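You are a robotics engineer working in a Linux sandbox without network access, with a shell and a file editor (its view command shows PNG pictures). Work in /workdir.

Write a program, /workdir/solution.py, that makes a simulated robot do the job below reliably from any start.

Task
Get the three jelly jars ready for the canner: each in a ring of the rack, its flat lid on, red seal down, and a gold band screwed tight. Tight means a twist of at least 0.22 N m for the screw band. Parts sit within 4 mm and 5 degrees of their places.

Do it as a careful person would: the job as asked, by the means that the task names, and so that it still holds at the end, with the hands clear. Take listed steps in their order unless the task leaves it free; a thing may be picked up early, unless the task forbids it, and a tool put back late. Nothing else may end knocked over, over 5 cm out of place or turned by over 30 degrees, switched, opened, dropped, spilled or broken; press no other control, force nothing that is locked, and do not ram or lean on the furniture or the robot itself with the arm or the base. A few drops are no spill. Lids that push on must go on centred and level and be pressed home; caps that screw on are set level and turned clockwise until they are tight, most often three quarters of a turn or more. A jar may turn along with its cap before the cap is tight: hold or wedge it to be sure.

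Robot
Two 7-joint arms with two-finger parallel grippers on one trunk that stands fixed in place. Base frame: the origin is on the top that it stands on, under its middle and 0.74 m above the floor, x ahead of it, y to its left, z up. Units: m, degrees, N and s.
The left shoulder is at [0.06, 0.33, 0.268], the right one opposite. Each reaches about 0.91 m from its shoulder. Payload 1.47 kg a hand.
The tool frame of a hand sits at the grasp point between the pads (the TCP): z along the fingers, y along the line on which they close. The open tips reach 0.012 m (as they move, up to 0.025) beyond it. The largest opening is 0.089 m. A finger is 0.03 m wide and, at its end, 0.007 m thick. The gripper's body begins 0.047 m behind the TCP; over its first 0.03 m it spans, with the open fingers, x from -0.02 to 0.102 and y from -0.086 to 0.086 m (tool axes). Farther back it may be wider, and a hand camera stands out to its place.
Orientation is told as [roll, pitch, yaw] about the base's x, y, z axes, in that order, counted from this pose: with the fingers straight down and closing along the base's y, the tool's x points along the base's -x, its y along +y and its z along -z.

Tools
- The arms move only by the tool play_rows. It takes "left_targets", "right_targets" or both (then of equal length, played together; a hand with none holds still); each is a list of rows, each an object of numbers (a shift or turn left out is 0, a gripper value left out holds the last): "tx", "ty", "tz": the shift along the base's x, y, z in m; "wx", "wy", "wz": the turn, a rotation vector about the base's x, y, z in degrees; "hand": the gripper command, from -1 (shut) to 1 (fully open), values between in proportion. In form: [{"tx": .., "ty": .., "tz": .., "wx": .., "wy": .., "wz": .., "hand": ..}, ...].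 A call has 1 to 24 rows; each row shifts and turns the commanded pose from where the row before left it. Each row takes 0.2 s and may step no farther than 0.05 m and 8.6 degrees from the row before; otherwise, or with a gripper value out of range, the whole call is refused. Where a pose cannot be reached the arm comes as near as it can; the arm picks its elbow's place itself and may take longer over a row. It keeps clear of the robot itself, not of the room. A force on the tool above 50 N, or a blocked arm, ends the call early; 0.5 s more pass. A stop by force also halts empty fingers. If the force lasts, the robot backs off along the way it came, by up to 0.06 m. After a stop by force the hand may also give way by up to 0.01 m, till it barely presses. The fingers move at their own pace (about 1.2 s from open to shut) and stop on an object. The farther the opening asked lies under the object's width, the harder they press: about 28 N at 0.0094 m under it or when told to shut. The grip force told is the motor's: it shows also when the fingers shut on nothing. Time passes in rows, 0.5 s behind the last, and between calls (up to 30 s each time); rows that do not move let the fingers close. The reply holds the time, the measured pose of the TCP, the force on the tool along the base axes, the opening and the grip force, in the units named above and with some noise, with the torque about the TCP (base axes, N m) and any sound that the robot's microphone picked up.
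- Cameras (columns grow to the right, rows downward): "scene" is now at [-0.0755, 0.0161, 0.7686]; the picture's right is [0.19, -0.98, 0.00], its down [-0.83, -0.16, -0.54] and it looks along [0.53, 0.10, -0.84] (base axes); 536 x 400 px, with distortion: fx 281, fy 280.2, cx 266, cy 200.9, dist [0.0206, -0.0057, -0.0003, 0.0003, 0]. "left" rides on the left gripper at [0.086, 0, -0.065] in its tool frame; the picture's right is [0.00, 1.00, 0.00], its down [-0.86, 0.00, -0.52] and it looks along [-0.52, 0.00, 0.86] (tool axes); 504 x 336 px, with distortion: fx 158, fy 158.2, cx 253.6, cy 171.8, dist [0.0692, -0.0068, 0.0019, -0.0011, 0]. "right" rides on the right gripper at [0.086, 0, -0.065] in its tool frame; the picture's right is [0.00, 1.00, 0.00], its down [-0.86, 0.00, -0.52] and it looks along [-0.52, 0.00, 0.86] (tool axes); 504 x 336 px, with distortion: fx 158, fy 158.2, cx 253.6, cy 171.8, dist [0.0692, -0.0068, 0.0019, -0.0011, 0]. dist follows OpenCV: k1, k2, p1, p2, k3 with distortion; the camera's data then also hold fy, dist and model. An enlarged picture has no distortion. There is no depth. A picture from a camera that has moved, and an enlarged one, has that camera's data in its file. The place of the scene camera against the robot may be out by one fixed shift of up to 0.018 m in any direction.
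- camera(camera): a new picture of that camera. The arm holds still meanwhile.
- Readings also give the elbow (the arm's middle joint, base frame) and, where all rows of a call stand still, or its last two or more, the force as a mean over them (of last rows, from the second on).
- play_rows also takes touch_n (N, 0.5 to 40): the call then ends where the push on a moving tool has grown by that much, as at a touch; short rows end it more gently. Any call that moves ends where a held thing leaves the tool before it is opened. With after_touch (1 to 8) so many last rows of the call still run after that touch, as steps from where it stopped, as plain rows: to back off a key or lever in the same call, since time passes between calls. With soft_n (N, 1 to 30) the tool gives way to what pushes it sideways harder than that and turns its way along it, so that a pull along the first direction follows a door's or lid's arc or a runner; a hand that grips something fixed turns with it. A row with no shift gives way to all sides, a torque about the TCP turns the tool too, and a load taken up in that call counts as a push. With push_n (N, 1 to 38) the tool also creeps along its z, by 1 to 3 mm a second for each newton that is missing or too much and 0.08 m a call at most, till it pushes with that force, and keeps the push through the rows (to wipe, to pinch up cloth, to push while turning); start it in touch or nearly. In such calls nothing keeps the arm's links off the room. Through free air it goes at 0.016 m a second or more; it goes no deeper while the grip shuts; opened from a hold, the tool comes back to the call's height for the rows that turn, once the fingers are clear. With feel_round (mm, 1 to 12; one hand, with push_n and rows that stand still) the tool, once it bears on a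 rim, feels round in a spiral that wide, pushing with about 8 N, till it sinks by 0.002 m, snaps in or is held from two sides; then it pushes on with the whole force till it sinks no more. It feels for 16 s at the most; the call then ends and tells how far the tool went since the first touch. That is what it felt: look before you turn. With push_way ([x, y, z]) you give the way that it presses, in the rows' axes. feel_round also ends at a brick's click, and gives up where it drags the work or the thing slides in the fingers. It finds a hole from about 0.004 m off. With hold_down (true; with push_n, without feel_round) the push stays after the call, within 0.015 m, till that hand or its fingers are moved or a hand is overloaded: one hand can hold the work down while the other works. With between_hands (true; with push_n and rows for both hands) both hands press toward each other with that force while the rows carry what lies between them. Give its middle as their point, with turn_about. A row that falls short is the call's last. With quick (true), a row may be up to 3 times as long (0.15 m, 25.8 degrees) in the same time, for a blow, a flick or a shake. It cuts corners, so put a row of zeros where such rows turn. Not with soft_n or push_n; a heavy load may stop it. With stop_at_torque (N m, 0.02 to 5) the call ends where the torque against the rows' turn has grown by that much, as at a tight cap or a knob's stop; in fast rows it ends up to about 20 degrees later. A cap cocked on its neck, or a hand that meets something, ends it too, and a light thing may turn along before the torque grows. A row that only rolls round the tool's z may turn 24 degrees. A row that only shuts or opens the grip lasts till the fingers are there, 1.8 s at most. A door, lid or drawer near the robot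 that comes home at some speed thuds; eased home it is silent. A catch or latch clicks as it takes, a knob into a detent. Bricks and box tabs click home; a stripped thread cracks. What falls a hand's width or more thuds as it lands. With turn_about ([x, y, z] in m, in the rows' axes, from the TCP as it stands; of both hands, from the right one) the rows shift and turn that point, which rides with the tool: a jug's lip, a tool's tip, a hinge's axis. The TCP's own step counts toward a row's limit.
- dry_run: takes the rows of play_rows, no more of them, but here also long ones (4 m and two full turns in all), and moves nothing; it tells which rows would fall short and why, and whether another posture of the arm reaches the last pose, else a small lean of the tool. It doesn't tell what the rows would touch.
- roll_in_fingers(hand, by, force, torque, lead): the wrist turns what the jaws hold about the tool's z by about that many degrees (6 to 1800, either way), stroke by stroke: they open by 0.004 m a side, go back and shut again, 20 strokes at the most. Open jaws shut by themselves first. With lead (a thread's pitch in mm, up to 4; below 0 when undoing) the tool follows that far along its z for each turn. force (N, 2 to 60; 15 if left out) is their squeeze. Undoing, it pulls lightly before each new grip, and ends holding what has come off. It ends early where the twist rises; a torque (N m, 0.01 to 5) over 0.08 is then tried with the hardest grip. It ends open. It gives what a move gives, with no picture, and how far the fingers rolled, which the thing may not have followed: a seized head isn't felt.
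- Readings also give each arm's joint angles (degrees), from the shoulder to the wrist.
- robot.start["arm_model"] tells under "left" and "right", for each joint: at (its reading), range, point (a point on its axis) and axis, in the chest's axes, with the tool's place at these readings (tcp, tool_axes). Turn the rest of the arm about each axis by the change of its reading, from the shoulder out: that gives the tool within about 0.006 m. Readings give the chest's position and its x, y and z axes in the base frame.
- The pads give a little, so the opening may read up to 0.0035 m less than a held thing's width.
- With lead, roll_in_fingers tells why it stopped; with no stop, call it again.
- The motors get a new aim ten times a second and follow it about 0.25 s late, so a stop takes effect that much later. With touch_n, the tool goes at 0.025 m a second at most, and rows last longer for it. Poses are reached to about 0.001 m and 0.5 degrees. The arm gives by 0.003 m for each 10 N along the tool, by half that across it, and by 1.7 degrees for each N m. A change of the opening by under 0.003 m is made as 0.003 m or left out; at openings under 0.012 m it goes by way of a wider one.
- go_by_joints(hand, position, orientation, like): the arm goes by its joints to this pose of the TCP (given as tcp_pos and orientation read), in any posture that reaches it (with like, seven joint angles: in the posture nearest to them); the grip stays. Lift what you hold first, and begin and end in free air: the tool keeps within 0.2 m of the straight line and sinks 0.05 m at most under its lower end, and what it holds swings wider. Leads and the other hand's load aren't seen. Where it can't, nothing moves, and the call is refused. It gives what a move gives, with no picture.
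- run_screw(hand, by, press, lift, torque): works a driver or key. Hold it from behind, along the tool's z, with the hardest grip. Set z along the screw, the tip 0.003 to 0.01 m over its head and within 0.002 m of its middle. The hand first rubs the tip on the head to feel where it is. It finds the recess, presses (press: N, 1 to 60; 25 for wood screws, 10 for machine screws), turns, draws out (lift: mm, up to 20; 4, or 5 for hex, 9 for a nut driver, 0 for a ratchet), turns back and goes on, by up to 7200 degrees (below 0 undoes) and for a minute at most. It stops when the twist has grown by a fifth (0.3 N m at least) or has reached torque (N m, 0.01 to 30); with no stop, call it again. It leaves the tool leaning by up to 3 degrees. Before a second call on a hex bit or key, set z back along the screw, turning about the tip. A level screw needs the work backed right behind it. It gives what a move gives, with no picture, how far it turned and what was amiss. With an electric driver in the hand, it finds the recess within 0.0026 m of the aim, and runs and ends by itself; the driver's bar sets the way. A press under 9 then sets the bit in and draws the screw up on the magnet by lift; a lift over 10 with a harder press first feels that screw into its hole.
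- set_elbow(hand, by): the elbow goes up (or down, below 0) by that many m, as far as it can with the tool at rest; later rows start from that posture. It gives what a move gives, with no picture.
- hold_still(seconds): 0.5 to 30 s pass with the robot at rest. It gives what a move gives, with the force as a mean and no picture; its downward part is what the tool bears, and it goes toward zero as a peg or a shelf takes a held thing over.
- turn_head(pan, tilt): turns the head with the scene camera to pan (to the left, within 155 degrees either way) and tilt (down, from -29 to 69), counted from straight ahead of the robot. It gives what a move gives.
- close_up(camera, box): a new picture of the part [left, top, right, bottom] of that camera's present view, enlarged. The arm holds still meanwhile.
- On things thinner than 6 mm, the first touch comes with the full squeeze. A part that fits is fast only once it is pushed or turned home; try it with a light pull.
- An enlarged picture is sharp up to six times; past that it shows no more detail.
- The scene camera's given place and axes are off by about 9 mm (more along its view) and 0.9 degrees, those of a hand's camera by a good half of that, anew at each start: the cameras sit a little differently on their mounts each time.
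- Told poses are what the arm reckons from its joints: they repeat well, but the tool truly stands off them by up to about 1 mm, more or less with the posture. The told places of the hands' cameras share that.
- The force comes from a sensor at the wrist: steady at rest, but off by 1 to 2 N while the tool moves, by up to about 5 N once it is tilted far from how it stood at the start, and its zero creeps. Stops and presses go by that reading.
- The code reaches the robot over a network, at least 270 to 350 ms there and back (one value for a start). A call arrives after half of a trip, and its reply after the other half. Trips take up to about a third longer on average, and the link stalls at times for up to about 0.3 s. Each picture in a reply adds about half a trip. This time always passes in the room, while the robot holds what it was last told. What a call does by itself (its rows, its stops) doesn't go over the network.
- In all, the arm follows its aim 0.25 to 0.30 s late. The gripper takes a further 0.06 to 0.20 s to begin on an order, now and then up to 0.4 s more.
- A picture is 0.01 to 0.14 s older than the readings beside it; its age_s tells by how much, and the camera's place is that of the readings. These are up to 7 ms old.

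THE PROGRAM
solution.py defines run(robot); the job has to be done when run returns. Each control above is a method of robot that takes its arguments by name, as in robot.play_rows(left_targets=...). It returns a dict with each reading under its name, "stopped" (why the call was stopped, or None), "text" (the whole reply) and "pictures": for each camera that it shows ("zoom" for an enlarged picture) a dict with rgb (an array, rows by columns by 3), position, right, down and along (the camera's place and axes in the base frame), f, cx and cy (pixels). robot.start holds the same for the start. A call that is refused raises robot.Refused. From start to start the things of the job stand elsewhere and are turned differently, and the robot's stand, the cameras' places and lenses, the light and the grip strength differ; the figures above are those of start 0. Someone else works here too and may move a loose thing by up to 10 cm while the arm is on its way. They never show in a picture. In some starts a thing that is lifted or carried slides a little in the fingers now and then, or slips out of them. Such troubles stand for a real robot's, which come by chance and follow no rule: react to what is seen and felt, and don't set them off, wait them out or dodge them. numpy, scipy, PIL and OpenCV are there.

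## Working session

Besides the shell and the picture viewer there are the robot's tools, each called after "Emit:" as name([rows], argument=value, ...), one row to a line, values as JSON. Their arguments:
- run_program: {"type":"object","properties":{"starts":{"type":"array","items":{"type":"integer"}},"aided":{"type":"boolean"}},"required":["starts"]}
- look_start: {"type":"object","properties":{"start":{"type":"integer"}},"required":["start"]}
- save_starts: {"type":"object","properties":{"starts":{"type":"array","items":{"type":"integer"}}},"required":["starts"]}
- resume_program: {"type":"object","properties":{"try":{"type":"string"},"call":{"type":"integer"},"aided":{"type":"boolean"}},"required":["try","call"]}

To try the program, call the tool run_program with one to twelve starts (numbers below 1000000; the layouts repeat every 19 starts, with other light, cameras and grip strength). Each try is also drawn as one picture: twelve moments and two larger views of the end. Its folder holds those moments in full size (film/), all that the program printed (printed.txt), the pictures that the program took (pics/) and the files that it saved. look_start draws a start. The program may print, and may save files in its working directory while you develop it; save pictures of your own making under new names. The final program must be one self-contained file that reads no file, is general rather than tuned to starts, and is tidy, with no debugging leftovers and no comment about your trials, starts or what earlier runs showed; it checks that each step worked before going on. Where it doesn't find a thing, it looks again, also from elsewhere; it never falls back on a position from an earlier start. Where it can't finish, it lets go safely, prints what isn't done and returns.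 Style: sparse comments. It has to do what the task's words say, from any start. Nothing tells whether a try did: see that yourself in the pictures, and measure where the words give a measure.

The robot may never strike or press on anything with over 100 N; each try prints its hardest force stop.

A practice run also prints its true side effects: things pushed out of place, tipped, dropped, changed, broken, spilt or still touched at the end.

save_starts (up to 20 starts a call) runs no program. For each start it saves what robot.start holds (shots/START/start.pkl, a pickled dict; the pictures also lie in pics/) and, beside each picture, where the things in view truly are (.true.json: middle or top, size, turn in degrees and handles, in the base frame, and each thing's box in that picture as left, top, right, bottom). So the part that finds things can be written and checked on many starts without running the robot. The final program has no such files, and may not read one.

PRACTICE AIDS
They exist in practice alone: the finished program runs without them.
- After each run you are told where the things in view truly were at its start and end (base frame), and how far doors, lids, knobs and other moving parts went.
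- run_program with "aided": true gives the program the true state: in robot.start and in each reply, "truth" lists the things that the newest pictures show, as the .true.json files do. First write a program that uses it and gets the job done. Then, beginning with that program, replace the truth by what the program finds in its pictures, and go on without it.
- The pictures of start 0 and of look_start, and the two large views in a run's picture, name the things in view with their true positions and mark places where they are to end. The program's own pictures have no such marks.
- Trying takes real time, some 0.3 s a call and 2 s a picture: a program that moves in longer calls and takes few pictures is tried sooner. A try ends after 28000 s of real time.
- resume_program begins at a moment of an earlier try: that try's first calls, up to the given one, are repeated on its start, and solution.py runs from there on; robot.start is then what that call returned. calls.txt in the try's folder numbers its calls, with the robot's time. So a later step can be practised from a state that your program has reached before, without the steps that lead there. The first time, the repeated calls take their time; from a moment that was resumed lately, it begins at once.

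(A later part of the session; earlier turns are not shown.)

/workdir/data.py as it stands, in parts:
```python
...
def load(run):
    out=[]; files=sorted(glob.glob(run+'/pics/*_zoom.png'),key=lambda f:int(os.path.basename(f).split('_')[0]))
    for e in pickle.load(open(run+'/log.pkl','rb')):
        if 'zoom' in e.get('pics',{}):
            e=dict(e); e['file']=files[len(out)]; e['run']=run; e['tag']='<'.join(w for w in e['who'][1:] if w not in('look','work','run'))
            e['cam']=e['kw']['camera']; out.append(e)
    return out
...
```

Emit:
run_program(starts=[1,2,14,17], aided=true)

```text
start 1: the program ran to its end; ended at 404 s after 259 calls; force stops 0; side effects: none; picture: runs/024_start1/film.png
truly, at the start (base frame, m): jelly jar middle [0.381, -0.118, 0.052], turned -10.0 degrees; flat lid middle [0.485, 0.175, 0.03], turned 90.0 degrees; jelly jar middle [0.318, -0.257, 0.052], turned 169.0 degrees; flat lid middle [0.485, 0.243, 0.03], turned 90.0 degrees; jelly jar middle [0.5, -0.2, 0.052], turned -78.0 degrees; flat lid middle [0.485, 0.311, 0.03], turned 90.0 degrees; screw band middle [0.57, 0.056, 0.02], turned -176.0 degrees; screw band middle [0.353, 0.233, 0.02], turned -73.0 degrees; screw band middle [0.475, 0.392, 0.008], turned 106.0 degrees; canning rack middle [0.4, 0.025, 0.03], turned 90.0 degrees; parts board middle [0.43, 0.025, 0.014], turned 90.0 degrees; leaflet middle [0.17, 0.025, 0.133], turned 90.0 degrees
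truly, at the end (base frame, m): jelly jar middle [0.462, -0.147, 0.041], turned -22.0 degrees; flat lid middle [0.485, 0.175, 0.03], turned 90.0 degrees; jelly jar middle [0.318, -0.257, 0.052], turned 169.0 degrees; flat lid middle [0.485, 0.243, 0.03], turned 90.0 degrees; jelly jar middle [0.5, -0.2, 0.052], turned -78.0 degrees; flat lid middle [0.485, 0.311, 0.03], turned 90.0 degrees; screw band middle [0.57, 0.056, 0.02], turned -176.0 degrees; screw band middle [0.353, 0.233, 0.02], turned -73.0 degrees; screw band middle [0.475, 0.392, 0.008], turned 106.0 degrees; canning rack middle [0.4, 0.026, 0.03], turned 90.0 degrees
drop jar [ 0.394 -0.063] -> ([0.462, -0.147, 0.041], 90) call 43
Setback: x.
Setback: there is no room to stand a jar up.
Setback: there is no room to stand a jar up.
Setback: there is no room to stand a jar up.
Setback: there is no room to stand a jar up.
Setback: there is no room to stand a jar up.
Setback: there is no room to stand a jar up.
Setback: there is no room to stand a jar up.
Setback: there is no room to stand a jar up.
Setback: there is no room to stand a jar up.
Setback: there is no room to stand a jar up.
Setback: there is no room to stand a jar up.
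Setback: there is no room to stand a jar up.
Setback: there is no room to stand a jar up.
Setback: there is no room to stand a jar up.
Setback: there is no room to stand a jar up.
Setback: there is no room to stand a jar up.
Setback: there is no room to stand a jar up.
Setback: there is no room to stand a jar up.
Not done: ring 1 still needs: jar, lid, band; ring 2 still needs: jar, lid, band; ring 3 still needs: jar, lid, band.

start 2: the program ran to its end; ended at 459 s after 258 calls; force stops 0; side effects: none; picture: runs/024_start2/film.png
truly, at the start (base frame, m): jelly jar middle [0.398, -0.183, 0.052], turned 170.0 degrees; flat lid middle [0.485, 0.175, 0.03], turned 90.0 degrees; jelly jar middle [0.511, -0.129, 0.052], turned 91.0 degrees; flat lid middle [0.485, 0.243, 0.03], turned 90.0 degrees; jelly jar middle [0.453, -0.294, 0.052], turned -129.0 degrees; flat lid middle [0.485, 0.311, 0.03], turned 90.0 degrees; screw band middle [0.542, 0.025, 0.02], turned 166.0 degrees; screw band middle [0.405, 0.279, 0.02], turned -145.0 degrees; screw band middle [0.405, 0.377, 0.014], turned 46.0 degrees; canning rack middle [0.4, 0.025, 0.03], turned 90.0 degrees; parts board middle [0.43, 0.025, 0.014], turned 90.0 degrees; leaflet middle [0.163, 0.037, 0.133], turned 91.0 degrees
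truly, at the end (base frame, m): jelly jar middle [0.398, -0.183, 0.052], turned 170.0 degrees; flat lid middle [0.485, 0.175, 0.03], turned 90.0 degrees; jelly jar middle [0.544, -0.004, 0.041], turned 79.0 degrees; flat lid middle [0.485, 0.243, 0.03], turned 90.0 degrees; jelly jar middle [0.453, -0.294, 0.052], turned -129.0 degrees; flat lid middle [0.485, 0.311, 0.03], turned 90.0 degrees; screw band middle [0.592, 0.085, 0.016], turned 179.0 degrees; screw band middle [0.405, 0.279, 0.02], turned -145.0 degrees; screw band middle [0.405, 0.377, 0.014], turned 46.0 degrees; canning rack middle [0.4, 0.025, 0.03], turned 90.0 degrees
drop jar [ 0.466 -0.028] -> ([0.544, -0.004, 0.041], 90) call 42
Setback: x.
Setback: the right arm cannot reach [ 0.582 -0.012  0.097].
Setback: the right arm cannot reach [ 0.582 -0.012  0.097].
Setback: the right arm cannot reach [ 0.582 -0.012  0.097].
Setback: the right arm cannot reach [ 0.582 -0.012  0.097].
Setback: the right arm cannot reach [ 0.583 -0.012  0.096].
Setback: the right arm cannot reach [ 0.582 -0.012  0.097].
Setback: the right arm cannot reach [ 0.582 -0.012  0.097].
Setback: the right arm cannot reach [ 0.582 -0.012  0.097].
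Setback: the right arm cannot reach [ 0.582 -0.012  0.097].
Setback: the right arm cannot reach [ 0.582 -0.012  0.097].
Setback: the right arm cannot reach [ 0.582 -0.012  0.097].
Setback: the right arm cannot reach [ 0.582 -0.012  0.097].
Setback: the right arm cannot reach [ 0.582 -0.012  0.097].
Setback: the right arm cannot reach [ 0.582 -0.012  0.097].
Setback: the right arm cannot reach [ 0.582 -0.012  0.097].
Setback: the right arm cannot reach [ 0.582 -0.012  0.097].
Setback: the right arm cannot reach [ 0.582 -0.012  0.097].
Setback: the right arm cannot reach [ 0.582 -0.012  0.097].
Not done: ring 1 still needs: jar, lid, band; ring 2 still needs: jar, lid, band; ring 3 still needs: jar, lid, band.

start 14: the program ran to its end; ended at 397 s after 258 calls; force stops 0; side effects: none; picture: runs/024_start14/film.png
truly, at the start (base frame, m): jelly jar middle [0.319, -0.144, 0.052], turned 95.0 degrees; flat lid middle [0.485, 0.175, 0.03], turned 90.0 degrees; jelly jar middle [0.369, -0.283, 0.052], turned -2.0 degrees; flat lid middle [0.485, 0.243, 0.03], turned 90.0 degrees; jelly jar middle [0.533, -0.227, 0.052], turned -170.0 degrees; flat lid middle [0.485, 0.311, 0.03], turned 90.0 degrees; screw band middle [0.55, 0.058, 0.02], turned 58.0 degrees; screw band middle [0.293, 0.304, 0.02], turned -60.0 degrees; screw band middle [0.364, 0.401, 0.008], turned -143.0 degrees; canning rack middle [0.4, 0.025, 0.03], turned 90.0 degrees; parts board middle [0.43, 0.025, 0.014], turned 90.0 degrees; leaflet middle [0.162, -0.02, 0.133], turned 89.0 degrees
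truly, at the end (base frame, m): jelly jar middle [0.33, -0.133, 0.041], turned 1.0 degrees; flat lid middle [0.485, 0.175, 0.03], turned 90.0 degrees; jelly jar middle [0.369, -0.283, 0.052], turned -2.0 degrees; flat lid middle [0.485, 0.243, 0.03], turned 90.0 degrees; jelly jar middle [0.533, -0.227, 0.052], turned -170.0 degrees; flat lid middle [0.485, 0.311, 0.03], turned 90.0 degrees; screw band middle [0.55, 0.058, 0.02], turned 58.0 degrees; screw band middle [0.293, 0.304, 0.02], turned -60.0 degrees; screw band middle [0.364, 0.401, 0.008], turned -143.0 degrees; canning rack middle [0.4, 0.025, 0.03], turned 90.0 degrees
drop jar [ 0.34  -0.101] -> ([0.33, -0.133, 0.041], 90) call 42
Setback: x.
Setback: there is no room to stand a jar up.
Setback: there is no room to stand a jar up.
Setback: there is no room to stand a jar up.
Setback: there is no room to stand a jar up.
Setback: there is no room to stand a jar up.
Setback: there is no room to stand a jar up.
Setback: there is no room to stand a jar up.
Setback: there is no room to stand a jar up.
Setback: there is no room to stand a jar up.
Setback: there is no room to stand a jar up.
Setback: there is no room to stand a jar up.
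Setback: there is no room to stand a jar up.
Setback: there is no room to stand a jar up.
Setback: there is no room to stand a jar up.
Setback: there is no room to stand a jar up.
Setback: there is no room to stand a jar up.
Setback: there is no room to stand a jar up.
Setback: there is no room to stand a jar up.
Not done: ring 1 still needs: jar, lid, band; ring 2 still needs: jar, lid, band; ring 3 still needs: jar, lid, band.

start 17: the program ran to its end; ended at 745 s after 421 calls; force stops 0; side effects: none; picture: runs/024_start17/film.png
truly, at the start (base frame, m): jelly jar middle [0.402, -0.165, 0.052], turned 166.0 degrees; flat lid middle [0.485, 0.175, 0.03], turned 90.0 degrees; jelly jar middle [0.355, -0.261, 0.052], turned 137.0 degrees; flat lid middle [0.485, 0.243, 0.03], turned 90.0 degrees; jelly jar middle [0.515, -0.191, 0.052], turned -62.0 degrees; flat lid middle [0.485, 0.311, 0.03], turned 90.0 degrees; screw band middle [0.549, 0.064, 0.02], turned 44.0 degrees; screw band middle [0.397, 0.271, 0.02], turned 57.0 degrees; screw band middle [0.386, 0.367, 0.016], turned -149.0 degrees; canning rack middle [0.4, 0.025, 0.03], turned 90.0 degrees; parts board middle [0.43, 0.025, 0.014], turned 90.0 degrees; leaflet middle [0.164, 0.033, 0.133], turned 91.0 degrees
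truly, at the end (base frame, m): jelly jar middle [0.349, 0.025, 0.06], turned 114.0 degrees; flat lid middle [0.35, 0.025, 0.1], turned -18.0 degrees; jelly jar middle [0.374, -0.2, 0.041], turned -134.0 degrees; flat lid middle [0.485, 0.243, 0.03], turned 90.0 degrees; jelly jar middle [0.428, 0.072, 0.06], turned -61.0 degrees; flat lid middle [0.485, 0.311, 0.03], turned 90.0 degrees; screw band middle [0.349, 0.025, 0.096], turned -104.0 degrees; screw band middle [0.397, 0.271, 0.02], turned 57.0 degrees; screw band middle [0.386, 0.367, 0.016], turned -148.0 degrees; canning rack middle [0.401, 0.025, 0.03], turned 90.0 degrees
drop jar [ 0.406 -0.13 ] -> ([0.405, -0.094, 0.052], 0) call 42
Setback: x.
Setback: a jar is no longer where it was seen.
Setback: there is no room to stand a jar up.
Setback: there is no room to stand a jar up.
Setback: there is no room to stand a jar up.
drop jar [ 0.354 -0.183] -> ([0.374, -0.2, 0.041], 90) call 145
Setback: x.
Setback: there is no room to stand a jar up.
Setback: a jar is no longer where it was seen.
Setback: there is no room to stand a jar up.
Setback: there is no room to stand a jar up.
Setback: there is no room to stand a jar up.
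Setback: there is no room to stand a jar up.
Setback: there is no room to stand a jar up.
Setback: there is no room to stand a jar up.
Setback: there is no room to stand a jar up.
Setback: there is no room to stand a jar up.
Not done: ring 1 still needs: jar, lid, band; ring 2 still needs: lid, band.
```

```bash
cd /workdir && for k in 1 2 14 17; do grep -h "# find_toppled" runs/024_start$k/trace.txt | head -2 | cut -c1-100; done; n=$(grep -n "# find_toppled" runs/024_start2/trace.txt | head -1 | cut -d: -f1); sed -n "$n,$((n+9))p" runs/024_start2/trace.txt | cut -c1-420; echo; grep "#" runs/024_start17/trace.txt | grep -v "park\|pose_for\|locate -> None\|recover\|serve" | sed -n '6,34p' | cut -c1-150; python3 - <<'E'
import pickle
s=pickle.load(open('shots/0/start.pkl','rb')); print(s['arm_model']['right']['range'])
E
```

```text
   # find_toppled -> <jar [477.3, -109.8, 42.0] lean[84.6, -33.5] m0.86>
   # find_toppled -> <jar [477.2, -109.8, 42.0] lean[84.8, -33.0] m0.86>
   # find_toppled -> <jar [503.5, 3.3, 42.2] lean[17.1, 88.9] m0.98>
   # find_toppled -> <jar [503.7, 3.1, 41.7] lean[16.8, 88.5] m0.96>
   # find_toppled -> <jar [329.8, -92.7, 41.2] lean[89.8, 2.1] m0.95>
   # find_toppled -> <jar [329.8, -92.3, 41.6] lean[90.2, 2.4] m0.87>
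   # find_toppled -> None
   # find_toppled -> <jar [405.5, -95.1, 90.6] lean[85.7, 157.2] m0.61>
   # find_toppled -> <jar [503.5, 3.3, 42.2] lean[17.1, 88.9] m0.98>
   # roomiest -> [right <pose [552.6, -6.2, 44.8] yaw-191 lean[6.0, 29.0]>]
   # roomiest -> [right <pose [530.0, -50.0, 62.0] yaw-71 lean[57.0, 20.0]>]
   # park left -> None
   # stand_up TROUBLE the right arm cannot reach [ 0.582 -0.012  0.097]
   # recover -> None
   # STEP at call 53 [(None, False), (None, False), (None, False)]
54 go_by_joints swing<park<views_from_head<survey  t99.5 r [0.3799, -0.3998, 0.26] [0.3, 0.2, -90.0] F[0.1, -0.2, 0.0] T[0.03, 0.03, 0.0] w0.0752 g0.1 q[44, -44, -44, 137, -29, 79, -75]  
   # park -> None
55 close_up scene<views_from_head<survey<step 

   # check right seat1 -> None
   # locate -> <jar [402.1, -166.2, 10.9] lean[0.0, -0.0] m0.94>
   # locate -> <jar [402.3, -166.0, 11.8] lean[-0.0, 0.0] m0.88>
   # fetch right -> <jar [402.3, -166.0, 11.8] lean[-0.0, 0.0] m0.88>
   # deliver TROUBLE x
   # STEP at call 42 [(None, False), (None, False), (None, False)]
   # note_loose -> [<jar [516.0, -191.5, 12.0] lean[0.0, 0.0] m0.98> <jar [356.5, -262.5, 12.0] lean[0.0, 0.0] m0.96> <jar [406.0, -95.5, 12.0] lean[0
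   # find_toppled -> None
   # next_pair jar -> [seat1 <jar [406.0, -95.5, 12.0] lean[0.0, 0.0] m0.94>]
   # inspect right seat1 -> None
   # check right seat1 -> None
   # locate -> <jar [405.7, -95.0, 12.6] lean[0.0, 0.0] m0.83>
   # fetch TROUBLE a jar is no longer where it was seen
   # STEP at call 56 [(None, False), (None, False), (None, False)]
   # note_loose -> [<jar [516.0, -191.5, 12.0] lean[0.0, 0.0] m0.98> <jar [356.5, -262.5, 12.0] lean[0.0, 0.0] m0.96> <jar [406.0, -95.5, 12.0] lean[0
   # find_toppled -> <jar [405.5, -95.1, 90.6] lean[85.7, 157.2] m0.61>
   # roomiest TROUBLE there is no room to stand a jar up
   # stand_up TROUBLE there is no room to stand a jar up
   # STEP at call 69 [(None, False), (None, False), (None, False)]
   # note_loose -> [<jar [516.0, -191.5, 12.0] lean[0.0, 0.0] m0.98> <jar [356.5, -262.5, 12.0] lean[0.0, 0.0] m0.96> <jar [406.0, -95.5, 12.0] lean[0
   # find_toppled -> <jar [404.9, -94.4, 90.9] lean[-120.1, -138.0] m0.65>
   # roomiest TROUBLE there is no room to stand a jar up
   # stand_up TROUBLE there is no room to stand a jar up
   # STEP at call 81 [(None, False), (None, False), (None, False)]
   # note_loose -> [<jar [516.0, -191.5, 12.0] lean[0.0, 0.0] m0.98> <jar [356.5, -262.5, 12.0] lean[0.0, 0.0] m0.96> <jar [406.0, -95.5, 12.0] lean[0
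   # find_toppled -> <jar [405.4, -94.5, 90.9] lean[137.9, 112.2] m0.61>
   # roomiest TROUBLE there is no room to stand a jar up
   # stand_up TROUBLE there is no room to stand a jar up
   # STEP at call 93 [(None, False), (None, False), (None, False)]
[[-175.0, 175.0], [-116.0, 118.0], [-175.0, 175.0], [-3.0, 181.0], [-175.0, 175.0], [-95.0, 178.0], [-175.0, 175.0]]
```

```bash
cd /workdir; ls; ls src; wc -l src/*; cat build.sh; ls runs | tail -20
```

```text
body.py
build.sh
cal0.pkl
cal0.py
cams.pkl
data.py
keep.py
kin.py
lids.py
mlib.py
mont.py
pics
rackmove.py
resume.py
runs
shots
show.py
solution.py
src
start0
t.py
t1.py
t2.py
tr.sh
vis.py
a_core.py
b_parts.py
b_rack.py
b_toppled.py
d_job.py
t_cap.py
t_trem.py
x_aid.py
y_res.py
y_stop.py
z_dbg.py
z_drop.py
z_stop.py
z_undo.py
  306 src/a_core.py
  173 src/b_parts.py
  114 src/b_rack.py
   41 src/b_toppled.py
  558 src/d_job.py
   24 src/t_cap.py
   11 src/t_trem.py
  217 src/x_aid.py
    1 src/y_res.py
    1 src/y_stop.py
   97 src/z_dbg.py
   26 src/z_drop.py
    8 src/z_stop.py
   27 src/z_undo.py
 1604 total
#!/bin/bash
cd /workdir/src; out=/workdir/solution.py; : > $out
for f in "$@"; do cat $f >> $out; printf '\n\n' >> $out; done
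python3 - <<'P'
s=open('/workdir/solution.py').read().rstrip()+'\n'; open('/workdir/solution.py','w').write(s); compile(s,'s','exec')
P
018_start5
018_start9
019_start3
019_start6
020_start10
020_start11
020_start7
020_start8
021_start7
022_start11
022_start12
022_start13
022_start15
022_start16
022_start7
023_start15
024_start1
024_start14
024_start17
024_start2
```

```bash
cd /workdir; cat src/a_core.py
```

```text
"""Get three jelly jars ready for the canner: into the rack, flat lids on, bands screwed tight."""
from contextlib import suppress
from dataclasses import dataclass, field
from functools import cached_property
from itertools import chain

import cv2
import numpy as np
from numpy.linalg import norm
from scipy.optimize import least_squares
from scipy.spatial import cKDTree
from scipy.spatial.transform import Rotation

# Dimensions in m. Heights count from the top that the robot stands on.
BOARD_TOP, PLATE_TOP, PEG_TOP, WIRE_TOP = 0.012, 0.020, 0.028, 0.048
PLATE_RADIUS, SEAT_OFFSET, WIRE_RADIUS = 0.091, 0.053, 0.0321
JAR_TOP = PLATE_TOP + 0.080
OPEN = 0.0888
WORK_AREA = (0.23, -0.45), (0.66, 0.50)

UP = np.array([0.0, 0.0, 1.0])
FINGERS_DOWN = np.diag([-1.0, 1.0, -1.0])


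class Trouble(Exception):
    """A step did not work out."""


def turn(vector):
    return Rotation.from_rotvec(vector, degrees=True).as_matrix()


def heading(degrees):
    return np.array([np.cos(np.radians(degrees)), np.sin(np.radians(degrees)), 0.0])


def bearing(vector):
    return np.degrees(np.arctan2(vector[1], vector[0]))


def wrap(angle, period=360):
    return (angle + period / 2) % period - period / 2


def at_height(point, z):
    return np.array([point[0], point[1], z])


def apart(a, b):
    return norm(np.subtract(a[:2], b[:2]))


def lean_to(axis):
    """The rotation vector that tips the vertical onto an axis."""
    normal = np.cross(UP, axis)
    return normal * np.degrees(np.arctan2(norm(normal), axis[2])) / max(norm(normal), 1e-12)


def tip_reach(opening):
    return np.interp(opening, [0.045, 0.058, 0.070, OPEN], [0.0233, 0.0212, 0.0184, 0.012])


@dataclass
class Pose:
    """A pose of the tool. The yaw is not wrapped, so it also tells how far the wrist is wound."""
    p: np.ndarray
    yaw: float
    lean: np.ndarray = field(default_factory=lambda: np.zeros(3))

    @property
    def axes(self):
        return turn(self.lean) @ turn(self.yaw * UP) @ FINGERS_DOWN

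    def shifted(self, shift):
        return Pose(self.p + shift, self.yaw, self.lean)

    def raised_to(self, z):
        return Pose(at_height(self.p, max(z, self.p[2])), self.yaw, self.lean)

    def turned(self, angle, about):
        spin = turn(angle * UP)
        return Pose(about + spin @ (self.p - about), self.yaw + angle, spin @ self.lean)

    def towards(self, other, share):
        return Pose(*(a + (b - a) * share for a, b in
                      ((self.p, other.p), (self.yaw, other.yaw), (self.lean, other.lean))))


def pick(image, pixels):
    pixels = pixels.astype(np.float32)
    return cv2.remap(image, pixels[..., 0], pixels[..., 1], cv2.INTER_LINEAR, borderMode=cv2.BORDER_REPLICATE)


def plane_grid(low, high, z, step):
    x, y = np.meshgrid(np.arange(low[0], high[0], step), np.arange(low[1], high[1], step), indexing='ij')
    return np.stack([x, y, np.full_like(x, z)], axis=-1)


class View:
    """A picture with its camera model."""

    def __init__(self, picture, error=np.zeros(6)):
        self.picture = picture
        self.rgb = picture['rgb']
        axes = np.array([picture['right'], picture['down'], picture['along']])
        self.position = picture['position'] + axes.T @ error[:3]
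        self.axes = Rotation.from_rotvec(error[3:]).as_matrix() @ axes
        self.focal = np.array([picture['f'], picture.get('fy', picture['f'])])
        self.middle = np.array([picture['cx'], picture['cy']])

    def project(self, points):
        local = (points - self.position) @ self.axes.T
        flat = local[..., :2] / np.maximum(local[..., 2:], 1e-3)
        if 'dist' in self.picture:
            k1, k2 = self.picture['dist'][:2]
            square = np.minimum((flat ** 2).sum(-1, keepdims=True), 4)
            flat = flat * (1 + k1 * square + k2 * square ** 2)
        return flat * self.focal + self.middle

    def on_plane(self, pixels, z):
        rays = np.c_[(pixels - self.middle) / self.focal, np.ones(len(pixels))] @ self.axes
        return self.position + rays * (z - self.position[2]) / rays[:, 2:]

    def sample(self, points):
        return pick(self.rgb, self.project(points)).astype(np.float32)

    @cached_property
    def logarithm(self):
        return cv2.GaussianBlur(np.log(self.rgb + np.float32(30)), (0, 0), 0.6)

    @cached_property
    def edge_directions(self):
        """Vectors at twice the angle of the local slope, of length 1 on clear edges."""
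        image = cv2.GaussianBlur(self.logarithm, (0, 0), 1.2)
        slope = (cv2.Sobel(image, -1, 1, 0) + 1j * cv2.Sobel(image, -1, 0, 1)) / 8
        doubled = (slope ** 2).sum(-1) / ((abs(slope) ** 2).sum(-1) + 0.025 ** 2)
        doubled[[0, -1]], doubled[:, [0, -1]] = 0, 0
        return np.dstack([doubled.real, doubled.imag]).astype(np.float32)

    def shows(self, points):
        pixels = self.project(points)
        return np.all((pixels > 1) & (pixels < np.array(self.rgb.shape[1::-1]) - 2), axis=-1)

    def box_round(self, centre, radius):
        cone = np.array([np.cos(t) * self.axes[0] + np.sin(t) * self.axes[1] for t in np.arange(0, 6.3, 0.4)])
        sight = (centre - self.position) / norm(centre - self.position)
        cone -= np.outer(cone @ sight, sight)
        pixels = self.project(centre + radius * cone / norm(cone, axis=1, keepdims=True))
        size = np.array(self.rgb.shape[1::-1])
        low = np.clip(pixels.min(0), 0, size - 20)
        return [int(v) for v in (*low, *np.clip(pixels.max(0), low + 20, size))]


class Arm:
    """One arm with its gripper and its camera."""

    def __init__(self, robot, name):
        self.robot, self.name = robot, name
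        self.side = 1 if name == 'left' else -1
        self.yaw_range = sorted((25 * self.side, 285 * self.side))
        self.model = {key: np.array(value) for key, value in robot.start['arm_model'][name].items()}
        self.chest = np.array(robot.start['chest position'])
        self.read(robot.start)
        self.wide = robot.start['pictures'][name]
        view, axes = View(self.wide), self.pose.axes
        self.camera_place = axes.T @ (view.position - self.pose.p)
        self.camera_axes = view.axes @ axes
        self.camera_error = np.zeros(6)
        self.carrying = None

    def read(self, reply):
        def get(key):
            return np.array(reply[f'{self.name}_{key}'])
        axes = Rotation.from_euler('xyz', get('orientation'), degrees=True).as_matrix()
        lean = lean_to(axes[:, 2])
        yaw = bearing((turn(-lean) @ axes)[:, 0])
        wound = self.side * (get('joint angles')[[4, 6]].sum() + 155)
        self.pose = Pose(get('tcp_pos'), wound + wrap(yaw - wound), lean)
        self.force, self.torque = get('force'), get('wrist_torque')
        self.width = float(get('grip_width'))
        self.pinching = get('gripper_force') > 8 and self.width > 0.03
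        self.stopped = reply['stopped']

    def rows(self, path, step, twist):
        rows, last = [], self.pose
        for goal in path:
            first = last
            angle = abs(goal.yaw - first.yaw) + norm(goal.lean - first.lean)
            count = max(1, int(np.ceil(max(norm(goal.p - first.p) / step, angle / twist))))
            for k in range(1, count + 1):
                pose = first.towards(goal, k / count)
                spin = Rotation.from_matrix(pose.axes @ last.axes.T).as_rotvec(degrees=True)
                rows.append(dict(zip(('tx', 'ty', 'tz', 'wx', 'wy', 'wz'), map(float, np.r_[pose.p - last.p, spin]))))
                last = pose
            rows.append({'tx': 0.0})
        return rows + [{'tx': 0.0}]

    def move(self, *path, step=0.04, twist=8.0, opening=None, **guards):
        """Goes through the poses; tells whether it got to the end without a stop."""
        rows = self.rows(path, step, twist)
        if opening is not None:
            rows[0]['hand'] = 2 * opening / OPEN - 1
        for k in range(0, len(rows), 24):
            self.read(self.robot.play_rows(**{f'{self.name}_targets': rows[k:k + 24]}, **guards))
            if self.stopped:
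                return False
        return True

    def reach(self, *path, within=0.001, **options):
        """Goes through free air and settles at the last pose."""
        goal = path[-1]
        for _ in range(3):
            if not self.move(*path, **options):
                raise Trouble(f'the {self.name} arm was stopped: {self.stopped}')
            miss = norm(goal.p - self.pose.p)
            skew = abs(goal.yaw - self.pose.yaw) / 3 + norm(goal.lean - self.pose.lean)
            if miss < within and skew < 600 * within:
                return
            path = [goal]
        if miss > max(within, 0.003) or skew > 3:
            raise Trouble(f'the {self.name} arm cannot reach {goal.p.round(3)}')

    def travel(self, goal, over, **options):
        """Goes up to a height, across and down."""
        path = [self.pose.raised_to(over), goal.raised_to(over), goal]
        self.reach(*path[int(self.pose.p[2] >= over):2 + int(goal.p[2] < over)], **options)

    def tool_at(self, angles):
        place, axes = np.zeros(3), np.eye(3)
        spins = turn(self.model['axis'] * (angles - self.model['at'])[:, None])
        for point, spin in zip(self.model['point'], spins):
            place, axes = place + axes @ (point - spin @ point), axes @ spin
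        return self.chest + place + axes @ self.model['tcp'], axes @ self.model['tool_axes'].T

    def posture(self, pose):
        """Joint angles with the elbow up and the shoulder's bulge turned away from the leaflet, or None."""
        wrist = pose.p - 0.25 * pose.axes[:, 2] - self.chest - self.model['point'][0]
        shoulder = max(45, 12 - self.side * bearing(wrist))

        def miss(angles):
            place, axes = self.tool_at(angles)
            skew = Rotation.from_matrix(axes @ pose.axes.T).as_rotvec()
            return np.r_[100 * (place - pose.p), 20 * skew, 0.01 * (angles[0] - shoulder)]

        low, high = self.model['range'].T + [[3], [-3]]
        low[5] = 5
        roll = 1.5 * norm(pose.lean) * (abs(pose.yaw) > 180)
        first = [shoulder, 0, -10, 130, roll, 55, self.side * pose.yaw - 145 - roll]
        fit = least_squares(miss, np.clip(first, low + 1, high - 1), bounds=(low, high), x_scale=30, max_nfev=60)
        return fit.x if norm(fit.fun[:6]) < 0.05 else None

    def can_take(self, pose):
        return self.posture(pose) is not None and self.posture(pose.raised_to(0.19)) is not None

    def swing(self, goal, over=0.19):
        """Takes the empty hand to a pose by the joints, above a height, which also undoes any drift of the elbow."""
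        posture = self.posture(goal.raised_to(over))
        if posture is None:
            raise Trouble(f'the {self.name} arm cannot reach {goal.p.round(3)}')
        if self.pose.p[2] < over - 0.005:
            self.reach(self.pose.raised_to(over), within=0.005)
        angles = Rotation.from_matrix(goal.axes @ FINGERS_DOWN).as_euler('xyz', degrees=True)
        try:
            self.read(self.robot.go_by_joints(hand=self.name, position=goal.raised_to(over).p.tolist(),
                                              orientation=angles.tolist(), like=posture.tolist()))
        except self.robot.Refused:
            self.travel(goal.raised_to(over), over, within=0.005)
        if self.stopped:
            raise Trouble(f'the {self.name} arm was stopped: {self.stopped}')

    def close_in(self, pose, opening):
        """Brings the open fingers round something, along the tool's own axis."""
        self.swing(pose.shifted(-0.06 * pose.axes[:, 2]))
        self.reach(pose.shifted(-0.055 * pose.axes[:, 2]), step=0.02, opening=opening)
        if not self.move(pose, step=0.01, touch_n=4) and norm(self.pose.p - pose.p) > 0.003:
            raise Trouble(f'the {self.name} fingers met something on their way in')

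    def grip(self, opening):
        self.read(self.robot.play_rows(**{f'{self.name}_targets': [{'hand': 2 * opening / OPEN - 1}]}))

    def holds(self, kind):
        return self.pinching and -0.003 < self.width - 2 * kind.radius < 0.002

    def back_off(self):
        """Lets go and draws back along the tool. Fingers that shut on nothing may be inside a jar: they stay shut."""
        if self.width > 0.03 and (self.pinching or self.width < 0.066):
            self.grip(0.074)
        self.carrying = None
        way = -self.pose.axes[:, 2]
        if self.pose.p[2] < 0.15:
            self.move(self.pose.shifted(way * (0.06 if way[2] < 0.9 else 0.16 - self.pose.p[2])), step=0.02)
        if self.width <= 0.03:
            self.grip(0.074)

    def look(self, centre, radius):
        """An enlarged picture of what lies round a point."""
        axes = self.pose.axes
        right, down, along = self.camera_axes @ axes.T
        now = dict(self.wide, position=self.pose.p + axes @ self.camera_place, right=right, down=down, along=along)
        box = View(now, self.camera_error).box_round(centre, radius)
        return View(self.robot.close_up(camera=self.name, box=box)['pictures']['zoom'], self.camera_error)

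    def camera_over(self, point, z, yaw):
        """The upright pose at a height that puts the camera over a point."""
        offset = Pose(np.zeros(3), yaw).axes @ self.camera_place
        return Pose(at_height(point - offset, z), yaw)
```

```bash
cd /workdir; cat src/b_parts.py src/b_toppled.py
```

```text
def redness(rgb):
    red, green, blue = np.moveaxis(rgb, -1, 0)
    return np.clip((red - green - abs(green - blue)) / (rgb.sum(-1) + 20) / 0.5, 0, 1)


def goldness(rgb):
    red, green, blue = np.moveaxis(rgb, -1, 0)
    yellow = np.clip((np.minimum(red, green) - blue) / (rgb.sum(-1) + 20) / 0.06 - 0.5, 0, 1)
    return yellow * np.clip((green - blue) / np.maximum(red - blue, 1) / 0.15 - 3.7, 0, 1)


def paleness(rgb):
    return np.clip(2 - np.ptp(rgb, axis=-1) / (rgb.sum(-1) + 20) / 0.06, 0, 1)


# Where on a circle an edge shows, as a range of the cosine between the wall's normal and the way to the camera.
ALL_ROUND, NEAR_SIDE, FAR_SIDE, FAR_END = (-1, 1), (0, 1), (-1, 0), (-1, -0.3)
SPOKES = np.array([heading(angle) for angle in range(0, 360, 5)])


@dataclass(eq=False)
class Kind:
    """A kind of part. Edges and faces are circles (radius, height over the foot); the faces show its tint."""
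    name: str
    radius: float
    height: float
    edges: list
    faces: list = None
    tint: object = None
    least_match: float = 0.0
    least_tint: float = 0.0
    hold: float = 0.0
    approach: float = 0.0
    squeeze: float = 0.0
    release: float = 0.0


JAR = Kind('jar', 0.029, 0.080, edges=[(0.0228, 0.0708, FAR_SIDE)],
           faces=[(0.010, 0.0708), (0.018, 0.0708)], tint=redness, least_match=0.73, least_tint=0.1,
           hold=0.056, approach=0.080, squeeze=0.0, release=0.075)
LID = Kind('lid', 0.0264, 0.004, edges=[(0.0264, 0.003, ALL_ROUND)],
           faces=[(0.010, 0.003), (0.024, 0.003)], tint=paleness, least_match=0.65, least_tint=0.8,
           hold=0.021, approach=0.070, squeeze=0.046, release=0.068)
BAND = Kind('band', 0.0292, 0.015,
            edges=[(0.0217, 0.015, ALL_ROUND), (0.0276, 0.015, FAR_END), (0.0292, 0.0013, NEAR_SIDE)],
            faces=[(0.0247, 0.015), (0.028, 0.011)], tint=goldness, least_match=0.6, least_tint=0.12,
            hold=0.0235, approach=0.076, squeeze=0.0, release=0.072)
WIRE = Kind('ring', WIRE_RADIUS, 0.0, edges=[(WIRE_RADIUS + side, 0.0, ALL_ROUND) for side in (-0.0013, 0.0013)])


@dataclass
class Part:
    """A part's pose; match is the share of its outline that was found in the pictures."""
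    kind: Kind
    foot: np.ndarray
    lean: np.ndarray = field(default_factory=lambda: np.zeros(3))
    match: float = 0.0

    def above(self, height):
        return self.foot + height * turn(self.lean)[:, 2]

    def rings(self, circles):
        axes = turn(self.lean)
        return self.foot + np.vstack([radius * SPOKES + height * UP for radius, height, *_ in circles]) @ axes.T

    def outline(self, view):
        """Which points of the edges a camera can see, their pixels and the normals there."""
        axes, points = turn(self.lean), self.rings(self.kind.edges)
        spokes = np.tile(SPOKES @ axes.T, (len(self.kind.edges), 1))
        low, high = np.repeat([edge[2] for edge in self.kind.edges], len(SPOKES), axis=0).T
        facing = ((view.position - points) * spokes).sum(1) / norm(view.position - points, axis=1)
        seen = (low <= facing) & (facing <= high) & view.shows(points)
        pixels = view.project(points[seen])
        along = view.project(points[seen] + 1e-4 * np.cross(axes[:, 2], spokes[seen])) - pixels
        return seen, pixels, along[:, ::-1] * [1, -1] / norm(along, axis=1, keepdims=True)

    def is_in(self, *views):
        """Whether the outline fits well and some picture shows the right colour; glare may spoil the others."""
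        tint = max(self.kind.tint(view.sample(self.rings(self.kind.faces)[None])).mean() for view in views)
        return self.match > self.kind.least_match and tint > self.kind.least_tint


def disc_of_shifts(reach, step, first=heading(0), second=heading(90)):
    count = round(reach / step)
    pairs = np.mgrid[-count:count + 1, -count:count + 1].reshape(2, -1).T
    return step * pairs[norm(pairs, axis=1) < count + 0.5] @ np.array([first, second])


def best_of(parts, count, spacing):
    kept = []
    for part in sorted(parts, key=lambda part: -part.match):
        if len(kept) < count and all(norm(part.foot - other.foot) >= spacing for other in kept):
            kept.append(part)
    return kept


def search(view, guesses, shifts):
    """The shifted guesses whose outlines run best along the edges in a picture."""
    found = []
    for guess in guesses:
        seen, _, normals = guess.outline(view)
        if seen.sum() < 15:
            continue
        directions = pick(view.edge_directions, view.project(guess.rings(guess.kind.edges)[seen] + shifts[:, None]))
        score = (directions @ [1, -1j] * (normals @ [1, 1j]) ** 2).real.mean(1)
        for _ in range(2):
            best = score.argmax()
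            found.append(Part(guess.kind, guess.foot + shifts[best], guess.lean, score[best]))
            score[norm(shifts - shifts[best], axis=1) < 0.002] = -1
    return best_of(found, 2 + len(guesses) // 2, 0)


def refine(views, part, rise=0.0, tilt=0.0, shift=1.0):
    """Fits a part's outline to the edges nearby; rise, tilt and shift tell how far off it may be."""
    spread = np.maximum([shift, shift, rise, tilt, tilt], 1e-6)
    pivot = part.kind.edges[0][1]

    def moved(x):
        lean = part.lean + [x[3], x[4], 0]
        return Part(part.kind, part.above(pivot) + x[:3] - pivot * turn(lean)[:, 2], lean)

    def gaps(x):
        points = moved(x).rings(part.kind.edges)
        return np.concatenate([((view.project(points[seen]) - pixels) * normals).sum(1)
                               for view, seen, pixels, normals, _ in marks])

    x = np.zeros(5)
    for reach in (0.002, 0.0015, 0.001, 0.0007):
        steps, marks = np.linspace(-reach, reach, 41), []
        for view in views:
            seen, pixels, normals = moved(x).outline(view)
            if seen.sum() < 15:
                return Part(part.kind, part.foot, part.lean)
            scale = view.focal[0] / ((part.above(pivot) - view.position) @ view.axes[2])
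            profile = pick(view.logarithm, pixels[:, None] + scale * steps[:, None] * normals[:, None])
            slope = norm(np.gradient(profile, steps, axis=1), axis=-1)
            best = (slope * np.exp(-(steps / reach) ** 2)).argmax(1)
            strength = np.minimum(slope[np.arange(len(best)), best] / 150, 1)
            marks.append((view, seen, pixels + scale * steps[best, None] * normals, normals / scale, strength))
        weights = np.concatenate([mark[4] for mark in marks])
        for _ in range(3):
            gap = gaps(x)
            slopes = np.array([(gaps(x + step) - gap) / step.sum() for step in np.diag([1e-5] * 3 + [0.02] * 2)]).T
            trusted = slopes.T * weights / (1 + (4 * gap / reach) ** 2) / 0.001 ** 2
            x -= np.linalg.solve(trusted @ slopes + np.diag(spread ** -2.0), trusted @ gap + x / spread ** 2)
    fitted = moved(x)
    fitted.match = np.mean(weights * np.exp(-(gaps(x) / 0.0003) ** 2))
    return fitted


def resting_poses(kind, point, levels):
    """A part lying flat at each level; a band may also lean on the board's edge."""
    poses = [Part(kind, at_height(point, z)) for z in levels]
    if kind is BAND:
        poses += [Part(kind, at_height(point, 0.008), 17 * heading(way)) for way in range(0, 360, 90)]
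    return poses


def scan(view, kind):
    """The parts of a kind in a picture of the table: blobs of their colour that also have their outline."""
    step, level = 0.002, PEG_TOP if kind is LID else BOARD_TOP
    grid = plane_grid(*WORK_AREA, level + kind.edges[0][1], step)
    colours = view.sample(grid)
    weight = kind.tint(colours) ** 2 * view.shows(grid) * (1 if kind is BAND else colours.max(-1))
    reach = round(1.4 * kind.radius / step)
    distance = step * np.hypot(*np.mgrid[-reach:reach + 1, -reach:reach + 1])
    inside, around = distance < kind.radius, (distance >= kind.radius) & (distance < 1.4 * kind.radius)
    blobs = cv2.filter2D(weight, -1, inside / inside.sum() - around / around.sum())
    peaks = (blobs == cv2.dilate(blobs, np.ones((15, 15)))) & (blobs > 0.03 * weight.max())
    found = []
    for peak in grid[peaks][np.argsort(-blobs[peaks])[:12]]:
        found += search(view, resting_poses(kind, peak, [level]), disc_of_shifts(0.02, 0.0015))
    return [part for part in found if view.shows(part.rings(kind.edges)).all() and part.is_in(view)]
JELLY = [(0.0248, 0.007), (0.0255, 0.052), (0.0228, 0.0708)]
GLASS = [(0.031, 0.0), (0.031, 0.075)]


def red_patch(view, upright, near=None):
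    """The pixels round the largest red thing on the table, or near a point, that is none of the upright jars."""
    red = (redness(view.rgb.astype(np.float32)) > 0.15).astype(np.uint8)
    red = cv2.morphologyEx(cv2.morphologyEx(red, cv2.MORPH_OPEN, np.ones((3, 3))), cv2.MORPH_CLOSE, np.ones((9, 9)))
    for jar in upright:
        cv2.fillConvexPoly(red, cv2.convexHull(view.project(jar.rings(GLASS)).astype(np.int32)), 0)
    patches = []
    for contour in cv2.findContours(red, cv2.RETR_EXTERNAL, cv2.CHAIN_APPROX_SIMPLE)[0]:
        points = view.on_plane(contour[:, 0], BOARD_TOP + JAR.radius)
        wanted = np.all((WORK_AREA[0] < points[:, :2]) & (points[:, :2] < WORK_AREA[1]), axis=1).mean() > 0.5
        if wanted and (near is None or apart(points.mean(0), near) < 0.04):
            patches.append((cv2.contourArea(cv2.convexHull(points[:, :2].astype(np.float32))), contour[:, 0]))
    area, patch = max(patches, key=lambda patch: patch[0], default=(0, None))
    return patch if area > 0.0015 else None


def fit_toppled(sights):
    """The jar whose jelly covers the red patches of some (view, patch) pairs; its narrow end is the mouth."""
    ways = SPOKES[::2, :2].T
    first = np.mean([view.on_plane(patch, BOARD_TOP + JAR.radius).mean(0) for view, patch in sights], axis=0)

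    def jar_of(x):
        lean = np.array([100 * x[3], 100 * x[4], 0])
        return Part(JAR, x[:3] - JAR.height / 2 * turn(lean)[:, 2], lean)

    def miss(x):
        points = jar_of(x).rings(JELLY)
        gaps = [((view.project(points) @ ways).max(0) - (patch @ ways).max(0) - 0.3)
                * ((first - view.position) @ view.axes[2]) / view.focal[0] for view, patch in sights]
        return np.r_[np.concatenate(gaps) / 0.001, (x[2] - first[2]) / 0.01]

    fits = [least_squares(miss, np.r_[first, 0.8 * heading(way)[:2]], loss='soft_l1', x_scale=[0.01] * 3 + [0.3] * 2)
            for way in range(0, 360, 45)]
    best = min(fits, key=lambda fit: fit.cost)
    jar = jar_of(best.x)
    jar.match = np.mean(abs(best.fun) < 2)
    return jar
```

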